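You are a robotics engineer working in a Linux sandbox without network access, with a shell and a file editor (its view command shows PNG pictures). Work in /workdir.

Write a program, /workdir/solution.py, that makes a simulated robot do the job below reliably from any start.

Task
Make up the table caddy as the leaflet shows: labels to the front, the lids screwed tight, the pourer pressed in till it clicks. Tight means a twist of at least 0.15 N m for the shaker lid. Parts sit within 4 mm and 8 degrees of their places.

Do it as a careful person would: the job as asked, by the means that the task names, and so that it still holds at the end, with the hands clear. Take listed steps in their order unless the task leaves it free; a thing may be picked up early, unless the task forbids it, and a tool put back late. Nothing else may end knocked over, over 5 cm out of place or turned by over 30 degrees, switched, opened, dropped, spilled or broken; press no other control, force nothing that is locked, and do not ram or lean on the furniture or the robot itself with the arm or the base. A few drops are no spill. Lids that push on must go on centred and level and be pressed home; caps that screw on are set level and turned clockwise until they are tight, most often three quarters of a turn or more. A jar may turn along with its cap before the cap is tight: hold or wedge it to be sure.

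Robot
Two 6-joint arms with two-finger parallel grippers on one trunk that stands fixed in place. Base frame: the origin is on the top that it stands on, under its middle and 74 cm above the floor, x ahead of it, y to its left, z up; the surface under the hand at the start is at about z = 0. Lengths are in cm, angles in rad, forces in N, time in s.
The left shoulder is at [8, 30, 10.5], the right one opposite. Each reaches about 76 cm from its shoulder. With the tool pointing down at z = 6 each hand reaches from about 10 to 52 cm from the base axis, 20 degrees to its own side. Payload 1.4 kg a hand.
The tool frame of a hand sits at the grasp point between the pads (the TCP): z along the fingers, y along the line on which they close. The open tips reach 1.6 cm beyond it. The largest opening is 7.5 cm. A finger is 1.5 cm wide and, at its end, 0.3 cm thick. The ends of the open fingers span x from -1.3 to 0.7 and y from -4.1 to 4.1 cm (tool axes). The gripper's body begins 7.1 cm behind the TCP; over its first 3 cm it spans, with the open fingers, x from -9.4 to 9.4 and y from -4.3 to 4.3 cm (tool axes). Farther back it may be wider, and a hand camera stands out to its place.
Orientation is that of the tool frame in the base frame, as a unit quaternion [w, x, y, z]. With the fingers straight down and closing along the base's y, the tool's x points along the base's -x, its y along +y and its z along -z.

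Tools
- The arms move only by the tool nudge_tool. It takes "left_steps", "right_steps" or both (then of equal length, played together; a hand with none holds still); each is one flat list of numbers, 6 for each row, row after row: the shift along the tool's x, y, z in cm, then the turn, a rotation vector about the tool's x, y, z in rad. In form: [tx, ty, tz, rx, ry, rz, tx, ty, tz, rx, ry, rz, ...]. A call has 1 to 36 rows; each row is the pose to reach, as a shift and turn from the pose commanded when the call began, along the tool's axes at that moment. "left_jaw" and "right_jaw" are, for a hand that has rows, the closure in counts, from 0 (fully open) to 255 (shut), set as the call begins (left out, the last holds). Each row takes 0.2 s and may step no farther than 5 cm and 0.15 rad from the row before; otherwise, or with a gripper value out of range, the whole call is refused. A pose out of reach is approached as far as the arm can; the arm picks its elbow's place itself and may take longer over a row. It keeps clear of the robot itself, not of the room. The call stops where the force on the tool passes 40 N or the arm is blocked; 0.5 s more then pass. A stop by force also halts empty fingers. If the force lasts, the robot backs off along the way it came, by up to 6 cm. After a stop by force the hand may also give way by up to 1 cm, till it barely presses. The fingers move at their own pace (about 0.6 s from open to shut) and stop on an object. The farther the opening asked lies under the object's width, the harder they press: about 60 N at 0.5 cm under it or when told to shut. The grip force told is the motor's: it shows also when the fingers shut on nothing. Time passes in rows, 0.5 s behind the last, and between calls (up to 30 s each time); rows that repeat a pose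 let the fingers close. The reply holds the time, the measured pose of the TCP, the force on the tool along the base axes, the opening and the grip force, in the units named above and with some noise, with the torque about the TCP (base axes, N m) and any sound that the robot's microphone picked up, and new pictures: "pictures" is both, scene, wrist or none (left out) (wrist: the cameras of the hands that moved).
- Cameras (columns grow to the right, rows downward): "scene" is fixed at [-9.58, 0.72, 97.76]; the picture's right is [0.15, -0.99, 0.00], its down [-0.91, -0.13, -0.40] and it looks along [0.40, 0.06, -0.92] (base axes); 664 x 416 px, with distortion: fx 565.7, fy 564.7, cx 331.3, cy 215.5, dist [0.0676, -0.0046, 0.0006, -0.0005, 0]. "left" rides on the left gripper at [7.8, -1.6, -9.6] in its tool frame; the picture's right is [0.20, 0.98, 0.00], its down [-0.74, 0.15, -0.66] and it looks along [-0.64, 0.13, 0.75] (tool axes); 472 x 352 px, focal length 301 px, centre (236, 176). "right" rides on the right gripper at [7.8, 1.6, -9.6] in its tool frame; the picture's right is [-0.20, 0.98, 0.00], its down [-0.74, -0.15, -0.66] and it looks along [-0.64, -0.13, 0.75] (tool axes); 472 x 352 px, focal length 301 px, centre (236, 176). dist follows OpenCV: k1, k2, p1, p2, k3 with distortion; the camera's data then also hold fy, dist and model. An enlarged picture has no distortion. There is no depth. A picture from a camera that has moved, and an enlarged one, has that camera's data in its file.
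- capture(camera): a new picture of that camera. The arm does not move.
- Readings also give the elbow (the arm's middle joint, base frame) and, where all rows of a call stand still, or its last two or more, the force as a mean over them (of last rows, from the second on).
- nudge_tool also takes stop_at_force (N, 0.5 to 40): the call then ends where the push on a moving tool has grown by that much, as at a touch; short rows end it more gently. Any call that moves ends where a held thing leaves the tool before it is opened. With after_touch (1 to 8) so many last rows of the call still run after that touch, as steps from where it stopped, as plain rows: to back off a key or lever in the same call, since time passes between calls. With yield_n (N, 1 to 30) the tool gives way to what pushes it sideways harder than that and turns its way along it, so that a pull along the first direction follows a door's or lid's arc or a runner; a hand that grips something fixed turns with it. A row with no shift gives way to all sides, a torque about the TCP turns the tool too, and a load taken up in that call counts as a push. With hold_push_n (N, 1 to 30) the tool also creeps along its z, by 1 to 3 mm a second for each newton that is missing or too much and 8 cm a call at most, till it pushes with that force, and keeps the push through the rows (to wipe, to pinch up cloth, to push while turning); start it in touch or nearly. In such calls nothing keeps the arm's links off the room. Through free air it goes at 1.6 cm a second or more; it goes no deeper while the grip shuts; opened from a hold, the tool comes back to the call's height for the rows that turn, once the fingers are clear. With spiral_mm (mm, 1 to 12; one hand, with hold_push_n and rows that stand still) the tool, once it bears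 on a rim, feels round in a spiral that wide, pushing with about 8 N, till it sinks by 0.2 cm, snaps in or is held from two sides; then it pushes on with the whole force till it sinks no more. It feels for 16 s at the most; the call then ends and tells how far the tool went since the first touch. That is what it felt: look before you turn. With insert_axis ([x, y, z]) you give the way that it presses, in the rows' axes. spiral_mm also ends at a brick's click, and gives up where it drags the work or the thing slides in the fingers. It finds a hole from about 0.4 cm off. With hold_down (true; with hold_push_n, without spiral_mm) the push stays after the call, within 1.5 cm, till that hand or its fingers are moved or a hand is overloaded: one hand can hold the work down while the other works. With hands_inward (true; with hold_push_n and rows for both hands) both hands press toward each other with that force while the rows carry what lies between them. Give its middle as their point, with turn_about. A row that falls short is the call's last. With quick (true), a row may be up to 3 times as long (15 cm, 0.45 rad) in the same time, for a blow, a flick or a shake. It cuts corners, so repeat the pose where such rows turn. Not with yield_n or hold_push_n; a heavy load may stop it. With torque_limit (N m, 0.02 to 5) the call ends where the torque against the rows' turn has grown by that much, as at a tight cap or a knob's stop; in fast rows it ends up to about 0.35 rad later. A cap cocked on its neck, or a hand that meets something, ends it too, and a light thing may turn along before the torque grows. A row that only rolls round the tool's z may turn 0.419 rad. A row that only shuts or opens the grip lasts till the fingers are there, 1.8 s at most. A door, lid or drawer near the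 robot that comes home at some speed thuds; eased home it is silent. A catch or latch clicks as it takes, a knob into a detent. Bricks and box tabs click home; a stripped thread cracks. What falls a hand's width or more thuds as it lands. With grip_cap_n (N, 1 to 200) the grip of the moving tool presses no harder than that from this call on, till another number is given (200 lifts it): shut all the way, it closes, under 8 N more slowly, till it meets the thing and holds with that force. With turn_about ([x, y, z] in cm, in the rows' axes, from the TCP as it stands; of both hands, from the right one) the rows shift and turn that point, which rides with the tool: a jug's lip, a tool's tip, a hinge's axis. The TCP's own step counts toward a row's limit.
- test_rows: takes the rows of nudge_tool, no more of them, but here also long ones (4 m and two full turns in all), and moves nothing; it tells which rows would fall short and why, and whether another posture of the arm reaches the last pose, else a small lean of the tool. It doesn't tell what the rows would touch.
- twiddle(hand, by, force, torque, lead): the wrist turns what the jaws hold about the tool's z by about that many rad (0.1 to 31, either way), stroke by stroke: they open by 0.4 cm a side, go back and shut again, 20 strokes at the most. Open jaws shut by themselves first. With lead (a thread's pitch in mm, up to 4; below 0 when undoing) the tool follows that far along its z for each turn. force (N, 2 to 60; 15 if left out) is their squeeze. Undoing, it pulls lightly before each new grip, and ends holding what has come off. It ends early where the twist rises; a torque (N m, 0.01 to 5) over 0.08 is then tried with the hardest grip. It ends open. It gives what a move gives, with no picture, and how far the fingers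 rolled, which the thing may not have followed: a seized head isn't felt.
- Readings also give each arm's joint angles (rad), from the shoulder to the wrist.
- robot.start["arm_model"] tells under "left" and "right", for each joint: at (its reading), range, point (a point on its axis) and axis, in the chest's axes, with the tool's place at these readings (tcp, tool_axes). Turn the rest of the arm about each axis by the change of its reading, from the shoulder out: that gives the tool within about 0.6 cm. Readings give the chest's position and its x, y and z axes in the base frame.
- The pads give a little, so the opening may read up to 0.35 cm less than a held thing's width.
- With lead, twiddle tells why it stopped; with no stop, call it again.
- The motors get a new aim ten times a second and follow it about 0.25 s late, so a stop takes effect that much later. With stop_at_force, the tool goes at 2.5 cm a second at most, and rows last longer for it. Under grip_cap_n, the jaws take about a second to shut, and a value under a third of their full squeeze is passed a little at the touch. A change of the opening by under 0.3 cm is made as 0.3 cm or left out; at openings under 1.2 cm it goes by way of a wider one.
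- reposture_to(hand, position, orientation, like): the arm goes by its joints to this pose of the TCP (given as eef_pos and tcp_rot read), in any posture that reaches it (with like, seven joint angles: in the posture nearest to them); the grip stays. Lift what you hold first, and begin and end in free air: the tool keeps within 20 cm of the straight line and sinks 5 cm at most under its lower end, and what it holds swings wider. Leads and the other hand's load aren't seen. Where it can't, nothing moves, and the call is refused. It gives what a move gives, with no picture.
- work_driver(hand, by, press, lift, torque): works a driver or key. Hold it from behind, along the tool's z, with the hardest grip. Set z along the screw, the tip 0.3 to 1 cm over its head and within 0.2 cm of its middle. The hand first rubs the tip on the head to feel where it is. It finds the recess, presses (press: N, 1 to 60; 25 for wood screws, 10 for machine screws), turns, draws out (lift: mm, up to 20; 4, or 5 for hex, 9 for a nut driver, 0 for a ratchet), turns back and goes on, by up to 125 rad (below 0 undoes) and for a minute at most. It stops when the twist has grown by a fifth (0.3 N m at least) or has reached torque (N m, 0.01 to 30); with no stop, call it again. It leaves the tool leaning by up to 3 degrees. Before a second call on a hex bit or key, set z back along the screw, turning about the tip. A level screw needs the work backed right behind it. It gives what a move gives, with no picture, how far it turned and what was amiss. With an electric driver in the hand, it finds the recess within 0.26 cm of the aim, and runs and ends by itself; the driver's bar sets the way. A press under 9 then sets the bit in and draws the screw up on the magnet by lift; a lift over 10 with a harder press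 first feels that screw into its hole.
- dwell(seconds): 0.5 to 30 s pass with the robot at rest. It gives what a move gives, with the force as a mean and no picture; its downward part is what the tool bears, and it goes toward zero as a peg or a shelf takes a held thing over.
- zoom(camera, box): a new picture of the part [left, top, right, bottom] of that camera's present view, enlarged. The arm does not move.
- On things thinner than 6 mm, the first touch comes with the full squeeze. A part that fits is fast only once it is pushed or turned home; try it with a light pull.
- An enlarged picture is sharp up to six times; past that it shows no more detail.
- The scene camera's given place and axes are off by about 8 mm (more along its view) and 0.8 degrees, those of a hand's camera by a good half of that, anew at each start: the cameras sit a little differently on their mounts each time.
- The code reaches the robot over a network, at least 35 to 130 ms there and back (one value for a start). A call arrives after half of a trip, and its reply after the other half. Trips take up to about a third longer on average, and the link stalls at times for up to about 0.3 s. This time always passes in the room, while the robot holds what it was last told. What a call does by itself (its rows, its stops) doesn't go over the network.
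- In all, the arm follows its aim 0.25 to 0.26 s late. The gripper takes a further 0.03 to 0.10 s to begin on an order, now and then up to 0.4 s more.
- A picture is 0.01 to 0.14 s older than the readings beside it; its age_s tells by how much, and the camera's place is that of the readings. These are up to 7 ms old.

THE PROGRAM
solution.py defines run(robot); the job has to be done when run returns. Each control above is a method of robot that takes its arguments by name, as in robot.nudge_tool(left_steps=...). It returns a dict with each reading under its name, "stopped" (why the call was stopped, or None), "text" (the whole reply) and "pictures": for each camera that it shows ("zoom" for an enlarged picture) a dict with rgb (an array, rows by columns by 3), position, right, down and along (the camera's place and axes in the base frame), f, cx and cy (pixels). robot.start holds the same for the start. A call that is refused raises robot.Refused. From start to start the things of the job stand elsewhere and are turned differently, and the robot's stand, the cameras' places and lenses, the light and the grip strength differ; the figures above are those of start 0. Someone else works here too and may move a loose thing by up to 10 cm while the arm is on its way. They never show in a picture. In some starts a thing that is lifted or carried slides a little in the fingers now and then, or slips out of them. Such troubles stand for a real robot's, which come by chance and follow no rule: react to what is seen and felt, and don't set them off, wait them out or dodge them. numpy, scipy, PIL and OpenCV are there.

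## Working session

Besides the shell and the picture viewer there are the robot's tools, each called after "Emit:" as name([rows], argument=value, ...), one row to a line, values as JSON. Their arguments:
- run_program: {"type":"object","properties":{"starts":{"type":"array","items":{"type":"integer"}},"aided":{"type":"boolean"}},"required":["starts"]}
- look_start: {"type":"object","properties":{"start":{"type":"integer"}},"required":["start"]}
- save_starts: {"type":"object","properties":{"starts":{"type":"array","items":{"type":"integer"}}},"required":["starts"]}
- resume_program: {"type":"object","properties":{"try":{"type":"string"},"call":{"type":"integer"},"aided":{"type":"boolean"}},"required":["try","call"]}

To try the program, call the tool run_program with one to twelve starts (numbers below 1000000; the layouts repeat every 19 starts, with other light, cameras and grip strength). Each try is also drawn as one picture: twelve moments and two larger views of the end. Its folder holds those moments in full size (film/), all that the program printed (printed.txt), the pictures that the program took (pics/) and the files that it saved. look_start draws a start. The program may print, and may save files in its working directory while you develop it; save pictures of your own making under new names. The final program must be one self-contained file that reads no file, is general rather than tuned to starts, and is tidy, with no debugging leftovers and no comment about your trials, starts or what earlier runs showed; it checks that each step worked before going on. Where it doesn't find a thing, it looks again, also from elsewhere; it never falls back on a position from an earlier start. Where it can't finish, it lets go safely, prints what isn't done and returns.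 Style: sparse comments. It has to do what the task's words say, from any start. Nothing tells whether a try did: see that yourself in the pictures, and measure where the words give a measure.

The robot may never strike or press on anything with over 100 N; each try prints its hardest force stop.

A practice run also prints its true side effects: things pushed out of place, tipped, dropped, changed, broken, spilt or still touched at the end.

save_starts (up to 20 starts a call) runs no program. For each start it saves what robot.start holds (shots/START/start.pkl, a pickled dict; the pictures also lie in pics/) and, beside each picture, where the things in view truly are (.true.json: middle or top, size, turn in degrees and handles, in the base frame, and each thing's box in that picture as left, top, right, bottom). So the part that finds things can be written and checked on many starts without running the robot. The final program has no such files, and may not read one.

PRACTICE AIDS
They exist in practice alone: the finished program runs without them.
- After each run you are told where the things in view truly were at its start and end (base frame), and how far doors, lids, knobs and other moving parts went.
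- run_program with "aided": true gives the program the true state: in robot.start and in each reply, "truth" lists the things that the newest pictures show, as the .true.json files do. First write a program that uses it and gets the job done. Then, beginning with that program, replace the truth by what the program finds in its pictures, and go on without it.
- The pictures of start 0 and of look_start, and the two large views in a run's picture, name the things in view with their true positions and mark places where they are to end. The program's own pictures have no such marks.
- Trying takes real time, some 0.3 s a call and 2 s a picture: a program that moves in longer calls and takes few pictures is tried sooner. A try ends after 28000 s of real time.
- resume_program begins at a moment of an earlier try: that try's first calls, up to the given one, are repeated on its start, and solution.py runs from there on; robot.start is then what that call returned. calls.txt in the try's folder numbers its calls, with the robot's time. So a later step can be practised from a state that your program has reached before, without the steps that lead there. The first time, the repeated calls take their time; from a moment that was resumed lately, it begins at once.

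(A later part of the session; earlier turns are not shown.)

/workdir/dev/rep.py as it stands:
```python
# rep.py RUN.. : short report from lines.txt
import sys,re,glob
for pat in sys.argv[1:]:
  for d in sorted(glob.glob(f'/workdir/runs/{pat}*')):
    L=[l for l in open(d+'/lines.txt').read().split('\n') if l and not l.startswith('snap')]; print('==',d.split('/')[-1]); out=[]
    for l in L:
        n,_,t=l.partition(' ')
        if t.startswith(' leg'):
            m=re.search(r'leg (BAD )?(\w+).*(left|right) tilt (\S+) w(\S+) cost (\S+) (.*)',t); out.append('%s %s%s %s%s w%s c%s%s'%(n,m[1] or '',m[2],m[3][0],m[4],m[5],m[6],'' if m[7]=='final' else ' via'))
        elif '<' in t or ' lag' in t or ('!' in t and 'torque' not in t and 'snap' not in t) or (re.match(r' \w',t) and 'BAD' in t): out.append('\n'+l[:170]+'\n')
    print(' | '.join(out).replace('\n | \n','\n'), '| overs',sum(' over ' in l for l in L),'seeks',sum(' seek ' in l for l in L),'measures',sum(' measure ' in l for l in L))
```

Emit:
run_program(starts=[24,21,30,31], aided=true)

```text
start 24: the program ran to its end; ended at 1713 s after 799 calls; force stops 0; side effects: none; picture: runs/024_start24/film.png
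truly, at the start (base frame, cm): cheese shaker middle [44.3, 18.2, 4.9], turned 5.0 degrees; chilli shaker middle [42.8, 31.9, 4.9], turned 84.0 degrees; oregano shaker middle [47.8, -21.9, 4.9], turned 103.0 degrees; oil cruet middle [45.6, -30.9, 7.1], turned -15.0 degrees; table number sign middle [36.1, -29.2, 8.4], turned -87.0 degrees; shaker lid middle [30.2, 21.9, 1.7], turned -93.0 degrees; shaker lid middle [31.2, 35.6, 1.6], turned -113.0 degrees; shaker lid middle [28.3, -25.2, 1.7], turned -87.0 degrees; oil pourer middle [29.5, -31.0, 2.0], turned 57.0 degrees; sign rest middle [36.1, -29.2, 2.6], turned -87.0 degrees; grey parts board middle [36.6, -29.2, 1.1], turned -87.0 degrees; white parts board middle [36.4, 25.7, 0.4], turned -93.0 degrees; table caddy middle [37.7, -2.0, 2.5], turned -90.0 degrees; napkin middle [36.2, -57.1, 1.6], its own corners [[40.2, -60.3, 0.1], [35.0, -66.2, 1.6], [25.8, -54.1, 0.1], [46.0, -44.5, 0.1]], 34% lying open; caddy leaflet middle [61.8, -2.2, 13.3], turned -90.0 degrees
truly, at the end (base frame, cm): chilli shaker middle [36.2, 1.8, 5.1], turned -90.0 degrees; oregano shaker middle [36.2, -6.0, 5.1], turned -90.0 degrees; oil cruet middle [36.4, -13.7, 7.3], turned -90.0 degrees; table number sign middle [36.1, -29.2, 8.4], turned -87.0 degrees; shaker lid middle [36.2, 9.6, 8.9], turned 16.0 degrees; shaker lid middle [36.2, -6.0, 8.9], turned 166.0 degrees; shaker lid middle [36.2, 1.8, 8.9], turned -14.0 degrees; oil pourer middle [25.4, -0.7, 1.2], turned 31.0 degrees; table caddy middle [37.7, -2.0, 2.5], turned -90.0 degrees; sign rest middle [36.1, -29.2, 2.6], turned -87.0 degrees; white parts board middle [36.4, 25.7, 0.4], turned -93.0 degrees; grey parts board middle [36.6, -29.2, 1.1], turned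 -87.0 degrees; caddy leaflet middle [61.8, -2.2, 13.3], turned -90.0 degrees
trouble: the oil is no longer where it was
trouble: the oil is no longer where it was
trouble: the pourer could not be brought over its place
trouble: the oil is no longer where it was
trouble: the oil is no longer where it was
trouble: the pourer could not be brought over its place
not done: pourer pressed in; sign in its slot
calls 800 cpu 170

start 21: the program ran to its end; ended at 1477 s after 630 calls; force stops 0; side effects: none; picture: runs/024_start21/film.png
truly, at the start (base frame, cm): cheese shaker middle [37.6, 54.3, 4.9], turned -8.0 degrees; chilli shaker middle [46.7, 45.5, 4.9], turned -147.0 degrees; oregano shaker middle [42.6, -2.7, 4.9], turned -22.0 degrees; oil cruet middle [43.3, -16.9, 7.1], turned 156.0 degrees; table number sign middle [33.7, -10.0, 8.4], turned -88.0 degrees; shaker lid middle [31.8, 38.8, 1.7], turned -123.0 degrees; shaker lid middle [30.7, 50.2, 1.7], turned -90.0 degrees; shaker lid middle [26.1, -5.8, 1.7], turned -88.0 degrees; oil pourer middle [26.9, -14.8, 4.1], turned -88.0 degrees; napkin middle [36.2, -37.1, 1.6], its own corners [[40.2, -40.3, 0.1], [35.0, -46.2, 1.6], [25.8, -34.1, 0.1], [46.0, -24.5, 0.1]], 34% lying open; sign rest middle [33.7, -10.0, 2.6], turned -88.0 degrees; grey parts board middle [34.2, -10.0, 1.1], turned -88.0 degrees; white parts board middle [36.7, 46.0, 0.4], turned -90.0 degrees
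truly, at the end (base frame, cm): cheese shaker middle [40.3, 29.7, 5.1], turned -98.0 degrees; chilli shaker middle [39.4, 21.7, 5.1], turned -98.0 degrees; oregano shaker middle [38.3, 14.2, 5.1], turned -98.0 degrees; oil cruet middle [33.6, 38.4, 3.1], turned -56.0 degrees; table number sign middle [33.7, -10.0, 8.4], turned -88.0 degrees; shaker lid middle [40.3, 29.7, 8.9], turned -19.0 degrees; shaker lid middle [39.4, 21.7, 8.9], turned -29.0 degrees; shaker lid middle [38.3, 14.2, 8.9], turned 153.0 degrees; oil pourer middle [26.9, -14.8, 4.1], turned -88.0 degrees; white parts board middle [36.7, 46.0, 0.4], turned -90.0 degrees; napkin middle [36.2, -37.1, 1.6], its own corners [[40.2, -40.3, 0.1], [35.0, -46.2, 1.6], [25.8, -34.1, 0.1], [46.0, -24.5, 0.1]], 34% lying open; table caddy middle [40.1, 17.8, 2.5], turned -97.0 degrees; caddy leaflet middle [62.5, 10.8, 13.3], turned -92.0 degrees
trouble: the left arm was stopped on its way: stopped in row 6 (left hand): the held thing left the tool; the commanded pose is now the measured one
trouble: the oil could not be lifted: stopped in row 8 (left hand): the held thing left the tool; the commanded pose is now the measured one
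trouble: the left arm was stopped on its way: out of reach
trouble: the hand met something on its way to the oil
trouble: the hand met something on its way to the oil
trouble: the jaws did not close well on the oil
trouble: the jaws did not close well on the oil
not done: cruet in its pocket; pourer pressed in; sign in its slot
calls 631 cpu 159

start 30: the program ran to its end; ended at 1465 s after 686 calls; force stops 0; side effects: none; picture: runs/024_start30/film.png
truly, at the start (base frame, cm): cheese shaker middle [41.2, 22.3, 4.9], turned -177.0 degrees; chilli shaker middle [40.1, 36.4, 4.7], turned 141.0 degrees; oregano shaker middle [46.3, -23.0, 4.9], turned -22.0 degrees; oil cruet middle [36.1, -50.0, 2.4], turned -77.0 degrees; table number sign middle [35.7, -30.1, 8.4], turned -88.0 degrees; shaker lid middle [31.8, 21.5, 1.7], turned -123.0 degrees; shaker lid middle [30.7, 30.2, 1.7], turned -90.0 degrees; shaker lid middle [28.1, -25.9, 1.7], turned -88.0 degrees; oil pourer middle [28.9, -34.8, 4.1], turned -88.0 degrees; sign rest middle [35.7, -30.1, 2.6], turned -88.0 degrees; white parts board middle [36.7, 26.0, 0.4], turned -90.0 degrees; grey parts board middle [36.2, -30.0, 1.1], turned -88.0 degrees; table caddy middle [37.7, -2.0, 2.5], turned -90.0 degrees; napkin middle [36.1, -57.5, 1.4], its own corners [[40.2, -60.4, 0.1], [35.0, -66.6, 1.7], [25.7, -54.1, 0.1], [46.0, -44.4, 0.1]], 35% lying open; caddy leaflet middle [62.2, -4.9, 13.3], turned -90.0 degrees
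truly, at the end (base frame, cm): cheese shaker middle [36.3, 9.6, 5.1], turned -90.0 degrees; chilli shaker middle [36.2, 1.9, 5.1], turned -91.0 degrees; oregano shaker middle [36.2, -5.8, 5.1], turned -89.0 degrees; oil cruet middle [36.4, -13.7, 7.3], turned -90.0 degrees; table number sign middle [41.2, -2.0, 8.1], turned -90.0 degrees; shaker lid middle [36.3, 9.6, 8.9], turned -31.0 degrees; shaker lid middle [36.2, 1.9, 8.9], turned -24.0 degrees; shaker lid middle [36.2, -5.8, 8.9], turned -42.0 degrees; table caddy middle [37.7, -2.0, 2.5], turned -90.0 degrees; napkin middle [36.1, -57.4, 1.4], its own corners [[40.2, -60.4, 0.1], [34.9, -66.7, 1.8], [25.3, -54.0, 0.1], [46.0, -44.4, 0.1]], 35% lying open; white parts board middle [36.7, 26.0, 0.4], turned -90.0 degrees; grey parts board middle [36.2, -30.1, 1.1], turned -88.0 degrees; caddy leaflet middle [62.2, -4.9, 13.3], turned -90.0 degrees
trouble: the lid is no longer where it was
the caddy is made up
calls 687 cpu 150

start 31: the program ran to its end; ended at 1502 s after 701 calls; force stops 0; side effects: none; picture: runs/024_start31/film.png
truly, at the start (base frame, cm): cheese shaker middle [56.3, 39.5, 2.3], turned -92.0 degrees; chilli shaker middle [41.8, 34.1, 4.9], turned -47.0 degrees; oregano shaker middle [45.3, -22.2, 4.9], turned 85.0 degrees; oil cruet middle [56.8, -31.0, 3.0], turned -90.0 degrees; table number sign middle [35.7, -24.0, 8.4], turned -93.0 degrees; shaker lid middle [30.7, 26.8, 1.7], turned -90.0 degrees; shaker lid middle [30.7, 35.2, 1.7], turned -90.0 degrees; shaker lid middle [29.2, -20.9, 1.7], turned -99.0 degrees; oil pourer middle [28.5, -28.1, 4.1], turned -93.0 degrees; white parts board middle [36.7, 31.0, 0.4], turned -90.0 degrees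; sign rest middle [35.7, -24.0, 2.6], turned -93.0 degrees; grey parts board middle [36.2, -24.0, 1.1], turned -93.0 degrees; napkin middle [36.2, -52.1, 1.6], its own corners [[40.2, -55.3, 0.1], [35.0, -61.2, 1.6], [25.8, -49.1, 0.1], [46.0, -39.5, 0.1]], 34% lying open; table caddy middle [37.7, 3.0, 2.5], turned -90.0 degrees; caddy leaflet middle [61.5, 5.8, 13.3], turned -90.0 degrees
truly, at the end (base frame, cm): cheese shaker middle [36.4, 14.6, 5.1], turned -91.0 degrees; chilli shaker middle [36.2, 6.8, 5.1], turned -91.0 degrees; oregano shaker middle [36.2, -0.8, 5.1], turned -91.0 degrees; oil cruet middle [36.4, -8.6, 7.3], turned -91.0 degrees; table number sign middle [41.4, 3.0, 8.1], turned -90.0 degrees; shaker lid middle [36.4, 14.6, 8.9], turned -20.0 degrees; shaker lid middle [36.2, -0.8, 8.9], turned -84.0 degrees; shaker lid middle [36.2, 6.8, 8.9], turned 34.0 degrees; oil pourer middle [36.4, -8.6, 15.4], turned -168.0 degrees; table caddy middle [37.7, 3.0, 2.5], turned -90.0 degrees; caddy leaflet middle [61.5, 5.8, 13.3], turned -90.0 degrees; sign rest middle [35.7, -24.0, 2.6], turned -93.0 degrees; grey parts board middle [36.3, -24.0, 1.1], turned -93.0 degrees; white parts board middle [36.7, 31.0, 0.4], turned -90.0 degrees
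the caddy is made up
calls 702 cpu 155
```

```bash
cd /workdir && export OMP_NUM_THREADS=1; python dev/rep.py 024_start21 | cut -c1-420; awk '$1>=440' runs/024_start21/lines.txt | grep -v "snap\|marks" | cut -c1-180 | head -75
```

```text
== 024_start21
73 cheese l-15 w4.6 c1.1 | 
85   ! stopped in row 6 (left hand): the held thing left the tool; the commanded pose is now the measured one
85   travel:928 < poise:1773 < pocket:1920 < persist:2075
 | 99 cheese l-30 w4.6 c1.9 | 145 chilli l-30 w4.6 c2.7 | 201 oregano l-15 w4.6 c3.8 | 248 lid l0 w4.4 c3.4 | 322 lid l0 w4.4 c3.4 | 399 lid l0 w4.4 c3.7 | 479 oil r-15 w4.6 c7.3 via | 509 oil l-15 w4.6 c0.7 | 
519   ! stopped in row 8 (left hand): the held thing left the tool; the commanded pose is now the measured one
519   lift:1747 < fetch:1888 < pocket:1919 < persist:2075
522  lag [-0.01  0.    0.01  0.02  0.1  -0.04]
524  lag [ 0.09 -0.01 -0.06 -0.01 -0.01  0.  ]
526  lag [-0.05  0.01  0.03  0.02  0.02  0.01]
528  lag [ 0.03 -0.01  0.02  0.04  0.08  0.01]
530  lag [ 0.04 -0.05 -0.   -0.04 -0.02 -0.02]
533   travel:928 < take_stance:1044 < survey:1433 < seek:1467 < relocate:1531
 | 569 oil l-75 w4.6 c7.9 | 
577   grasp:1734 < fetch:1887 < pocket:1919 < persist:2075
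 | 584 oil l-75 w4.6 c8.5 | 
591   grasp:1734 < fetch:1887 < pocket:1919 < persist:2075
 | 598 oil l-75 w4.6 c8.4 | 
610   grasp:1740 < fetch:1887 < pocket:1919 < persist:2075
 | 617 oil l-75 w4.6 c10.4 | 
629   grasp:1740 < fetch:1887 < pocket:1919 < persist:2075
 | overs 4 seeks 13 measures 39
440    turn 36 0.06 F [-1.5, 0.6, 0.8] Mz 0.05 op 4.24 err [ 0.05 -0.04 -0.1 ] 1.0
441    turn 72 0.13 F [0.6, -0.9, 3.2] Mz 0.04 op 4.24 err [-0.02 -0.13 -0.1 ] 1.1
442    turn 104 0.19 F [0.8, -0.9, 3.2] Mz 0.07 op 4.24 err [-0.13 -0.01 -0.06] 0.9
449    turn 36 0.06 F [-0.5, 0.7, 0.2] Mz 0.06 op 4.25 err [ 0.12 -0.06 -0.1 ] 1.3
450    turn 72 0.13 F [2.0, -0.6, 3.3] Mz 0.01 op 4.25 err [-0.01 -0.2  -0.1 ] 1.3
451    turn 104 0.19 F [0.3, 0.4, 3.5] Mz 0.17 op 4.25 err [-0.18 -0.01 -0.04] 1.3
457   ! stopped in row 3 (left hand): the torque grew by the amount asked; the commanded pose is now the measured one
457    turn 1 0.02 F [-0.7, 0.0, 0.2] Mz 0.01 op 4.24 err [-0.02  0.04 -0.01] 0.5
458    turn 2 0.02 F [0.0, 0.4, 7.7] Mz 0.18 op 4.24 err [-0.05 -0.02 -0.05] 1.2
459    turn 3 0.02 F [1.1, 1.2, 6.0] Mz 0.21 op 4.24 err [-0.13 -0.04 -0.05] 1.6
460    turn 4 0.02 F [-1.6, 0.9, 5.1] Mz 0.24 op 4.24 err [-0.11 -0.08 -0.05] 1.9
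461    turn 5 0.02 F [-0.5, 0.4, 4.8] Mz 0.22 op 4.24 err [-0.1  -0.05 -0.05] 1.7
462    turn 6 0.02 F [0.6, 0.4, 5.0] Mz 0.24 op 4.24 err [-0.1  -0.08 -0.05] 2.1
463    turn 7 0.02 F [-1.2, 0.8, 5.1] Mz 0.29 op 4.24 err [-0.09 -0.14 -0.06] 2.2
464    turn 8 0.02 F [-0.9, 0.8, 5.2] Mz 0.37 op 4.24 err [-0.1  -0.13 -0.05] 2.5
465    turn 9 0.02 F [-0.2, 0.5, 4.2] Mz 0.67 op 4.24 err [-0.06 -0.14 -0.07] 4.3
471    gauge 0.79 #64 lid d[-0.06 -0.08 -0.14] t1/0 y0
473    gauge 0.91 #65 lid d[-0.03  0.05 -0.1 ] t1/0 y0
473  capped lid d[-0.03  0.05 -0.1 ] t1/0 y0 oregano d[-0.03  0.05  0.03] t1/0 y0 faced [0.   0.03 6.86]
476    measure oil 1 0.68 0.59 157 0.56 #66 oil d[ 0.05 -0.09  0.  ] t0/0 y1
479    measure oil 2 0.67 0.55 311 0.57 #67 oil d[-0.01 -0.01  0.  ] t0/0 y1
479  leg oil d[-0.01 -0.01  0.  ] t0/0 y1 faced right tilt -15 w4.6 cost 7.3 [24.    6.95  0.  ]
483    pregrasp 0.73 0.68 151 [-0.01 -0.01 -0.15] #68 oil d[ 0.09 -0.01 -0.15] t1/0 y0 faced
489    shut F [-0.2, -0.9, 1.0] Mz 0.01 op 4.58 err [ 0.    0.06 -0.02] 0.2
491    hold 0.75 0.67 127 [ 0.03  0.    0.03 -0.11  0.32 -0.05] #69 oil d[ 0.27  0.08 -0.14] t1/0 y0 faced
493    hold 0.56 0.55 123 [-0.01  0.   -0.09  0.11 -1.95  0.01] #70 BAD oil d[ 0.02 -0.09  1.4 ] t2/5 y0 faced
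493    poise F [1.2, 3.1, -1.0] Mz 0.05 op 4.56 err [0.02 0.09 0.11] 2.1
498    hold 0.56 0.56 127 [ 0.02 -0.    0.03  0.07 -0.46  0.2 ] #71 BAD oil d[ 0.04 -0.03  1.32] t0/3 y-0 faced
498    poise F [-1.5, -1.4, -3.5] Mz -0.01 op 4.56 err [ 0.   -0.04 -0.08] 0.2
500    lower F [0.3, -0.7, 3.8] Mz -0.01 op 4.56 err [-0.04  0.08  0.33] 0.9
506    measure oil 1 0.64 0.57 168 0.46 #72 BAD oil d[-0.01 -0.12  0.  ] t0/0 y89 faced
509    measure oil 2 0.69 0.57 314 0.57 #73 oil d[-0.05 -0.12  0.  ] t0/0 y-1 faced
509  leg oil d[-0.05 -0.12  0.  ] t0/0 y-1 faced left tilt -15 w4.6 cost 0.7 final
513    pregrasp 0.58 0.18 150 [ 0.09 -0.12  0.01] #74 oil d[-0.01 -0.26  0.01] t0/0 y-1 faced
518    shut F [0.1, 0.0, 0.9] Mz 0.05 op 4.6 err [ 0.    0.04 -0.09] 0.2
519   ! stopped in row 8 (left hand): the held thing left the tool; the commanded pose is now the measured one
519   lift:1747 < fetch:1888 < pocket:1919 < persist:2075
522  lag [-0.01  0.    0.01  0.02  0.1  -0.04]
524  lag [ 0.09 -0.01 -0.06 -0.01 -0.01  0.  ]
526  lag [-0.05  0.01  0.03  0.02  0.02  0.01]
527    seek oil 0.60 0.43 189 0.79 [27. 24.  3.] 0.55 0.37 193 0.83 [27. 22.  2.]
528  lag [ 0.03 -0.01  0.02  0.04  0.08  0.01]
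529    measure oil 1 0.34 0.31 143 0.23 #75 BAD oil d[-0.53 -1.04 -1.97] t17/52 y0
530  lag [ 0.04 -0.05 -0.   -0.04 -0.02 -0.02]
531    measure oil 1 0.24 0.21 132 0.23 #76 BAD oil d[ 0.15  1.53 -7.8 ] t0/23 y11
533   travel:928 < take_stance:1044 < survey:1433 < seek:1467 < relocate:1531
539   caddy at 0.75 152 [ 2.2  -0.64 -0.09] #77 BAD caddy d[-0.   -0.5  -0.31] t1/0 y1
541    measure oil 1 0.34 0.39 102 0.00 #78 BAD oil d[ -4.7  -21.46  -0.19] t90/90 y0
549    seek oil 0.49 0.52 192 0.03 [38. 19.  0.] 0.40 0.38 237 0.16 [34. 34.  1.]
560    seek oil 0.71 0.58 430 0.60 [28. 35.  3.] 0.65 0.51 437 0.65 [28. 34.  2.]
563    measure oil 1 0.69 0.55 164 0.73 #79 oil d[-0.12  0.14 -0.02] t90/90 y0
565    measure oil 2 0.70 0.54 294 0.74 #80 oil d[-0.03  0.04 -0.02] t90/90 y0
567    measure oil 1 0.75 0.59 163 0.83 #81 oil d[-0.1   0.06 -0.02] t90/90 y0
569    measure oil 2 0.74 0.57 284 0.81 #82 oil d[-0.04  0.02 -0.02] t90/90 y0 faced
569  leg oil d[-0.04  0.02 -0.02] t90/90 y0 faced left tilt -75 w4.6 cost 7.9 final
572    pregrasp 0.68 0.71 91 [ 0.01  0.03 -0.23] #83 oil d[-0.03  0.06 -0.26] t90/90 y0 faced
577   grasp:1734 < fetch:1887 < pocket:1919 < persist:2075
580   caddy at 0.79 338 [-0.05  0.46 -0.24] #84 caddy d[-0.01 -0.03 -0.46] t0/0 y-0
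582    measure oil 1 0.70 0.60 153 0.62 #85 BAD oil d[ 0.11  0.3  -0.82] t90/90 y0 faced
584    measure oil 2 0.70 0.57 300 0.62 #86 oil d[ 0.05  0.16 -0.02] t90/90 y0 faced
584  leg oil d[ 0.05  0.16 -0.02] t90/90 y0 faced left tilt -75 w4.6 cost 8.5 final
587    pregrasp 0.68 0.67 97 [-0.12  0.03 -0.2 ] #87 oil d[-0.07  0.19 -0.23] t90/90 y0 faced
591   grasp:1734 < fetch:1887 < pocket:1919 < persist:2075
594   caddy at 0.79 307 [ 0.04  0.07 -0.15] #88 caddy d[ 0.02  0.04 -0.38] t0/0 y-0
596    measure oil 1 0.69 0.58 164 0.65 #89 oil d[-0.13 -0.   -0.02] t90/90 y0 faced
598    measure oil 2 0.70 0.56 329 0.66 #90 oil d[-0.18  0.07 -0.02] t90/90 y0 faced
598  leg oil d[-0.18  0.07 -0.02] t90/90 y0 faced left tilt -75 w4.6 cost 8.4 final
601    pregrasp 0.70 0.73 98 [ 0.15  0.05 -0.21] #91 oil d[-0.04  0.12 -0.26] t90/90 y0 faced
607    shut F [0.1, 0.2, 0.3] Mz 0.01 op 4.88 err [-0.11 -0.02  0.18] 0.5
610   grasp:1740 < fetch:1887 < pocket:1919 < persist:2075
613   caddy at 0.74 303 [-0.01 -0.04  0.08] #92 caddy d[ 0.01 -0.02 -0.14] t1/0 y-0
615    measure oil 1 0.60 0.50 150 0.61 #93 oil d[-0.04  0.05 -0.02] t90/90 y0 faced
617    measure oil 2 0.66 0.54 291 0.58 #94 oil d[-0.17  0.29 -0.02] t90/90 y0 faced
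617  leg oil d[-0.17  0.29 -0.02] t90/90 y0 faced left tilt -75 w4.6 cost 10.4 final
620    pregrasp 0.69 0.71 97 [ 0.13 -0.2  -0.19] #95 oil d[-0.04  0.08 -0.23] t90/90 y0 faced
```

View /workdir/runs/024_start21/film.png

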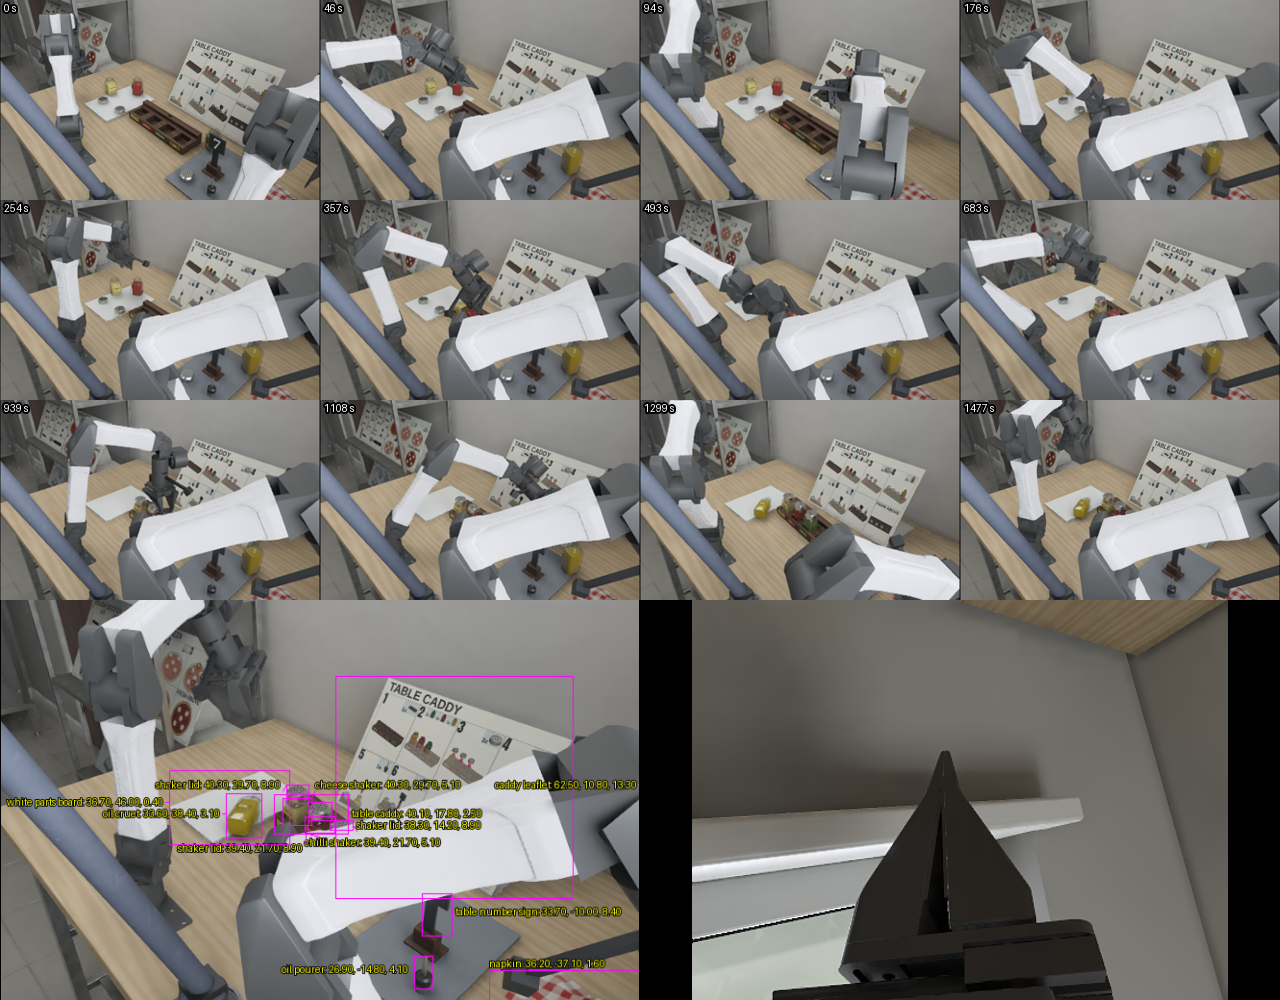

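```bash
cd /workdir && wc -l src/*.py dev/*.py && ls runs | tail -20
```

```text
   163 src/a_geom.py
   281 src/b_vision.py
   178 src/c_shapes.py
   101 src/d_room.py
   327 src/e_arm.py
    66 src/f_calib.py
   228 src/g_sight.py
   217 src/h_bench.py
   153 src/i_plan.py
   147 src/j_hands.py
   268 src/k_job.py
    12 dev/build.py
    15 dev/c1.py
     8 dev/c10.py
    28 dev/c2.py
    27 dev/c3.py
    29 dev/c4.py
    43 dev/c5.py
    31 dev/c6.py
    16 dev/c7.py
    19 dev/c8.py
    13 dev/c9.py
     9 dev/calls.py
    14 dev/common.py
    27 dev/data.py
    61 dev/exp1_body.py
    17 dev/exp2.py
    29 dev/exp2_body.py
    16 dev/fake.py
    16 dev/flip.py
    95 dev/gather.py
    17 dev/h1.py
    13 dev/h2.py
    68 dev/harness.py
     6 dev/joints.py
    43 dev/kin.py
    25 dev/kin2.py
    19 dev/kp.py
    16 dev/lag.py
    14 dev/lag2.py
    10 dev/lay.py
     1 dev/loud0.py
     1 dev/loud1.py
     5 dev/ls.py
    11 dev/m1.py
    16 dev/m2.py
    66 dev/m3.py
    42 dev/m4.py
    29 dev/m5.py
    34 dev/m6.py
    42 dev/m7.py
    15 dev/mont.py
     8 dev/moved.py
    12 dev/ms.py
     9 dev/off.py
     9 dev/ov.py
    27 dev/p1.py
    13 dev/p10.py
    19 dev/p2.py
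    21 dev/p3.py
    38 dev/p4.py
    12 dev/p5.py
     7 dev/p6.py
     8 dev/p7.py
     8 dev/p8.py
    13 dev/p9.py
    34 dev/pl.py
    11 dev/rep.py
    13 dev/see.py
    10 dev/show.py
     6 dev/sub.py
    13 dev/t1.py
    15 dev/t2.py
    22 dev/t3.py
    24 dev/t4.py
    25 dev/t5.py
    28 dev/t6.py
    16 dev/t7.py
     7 dev/tr.py
   113 dev/trk.py
    63 dev/x1.py
    20 dev/x2.py
     7 dev/x3.py
    20 dev/x4.py
     6 dev/x5.py
    44 dev/xlib.py
  3848 total
012_start7
013_start4
014_start4
015_start4
016_start4
017_start4
018_start4
019_start4
020_start4
021_start4
022_start20
022_start21
023_start20
023_start22
023_start24
023_start26
024_start21
024_start24
024_start30
024_start31
```

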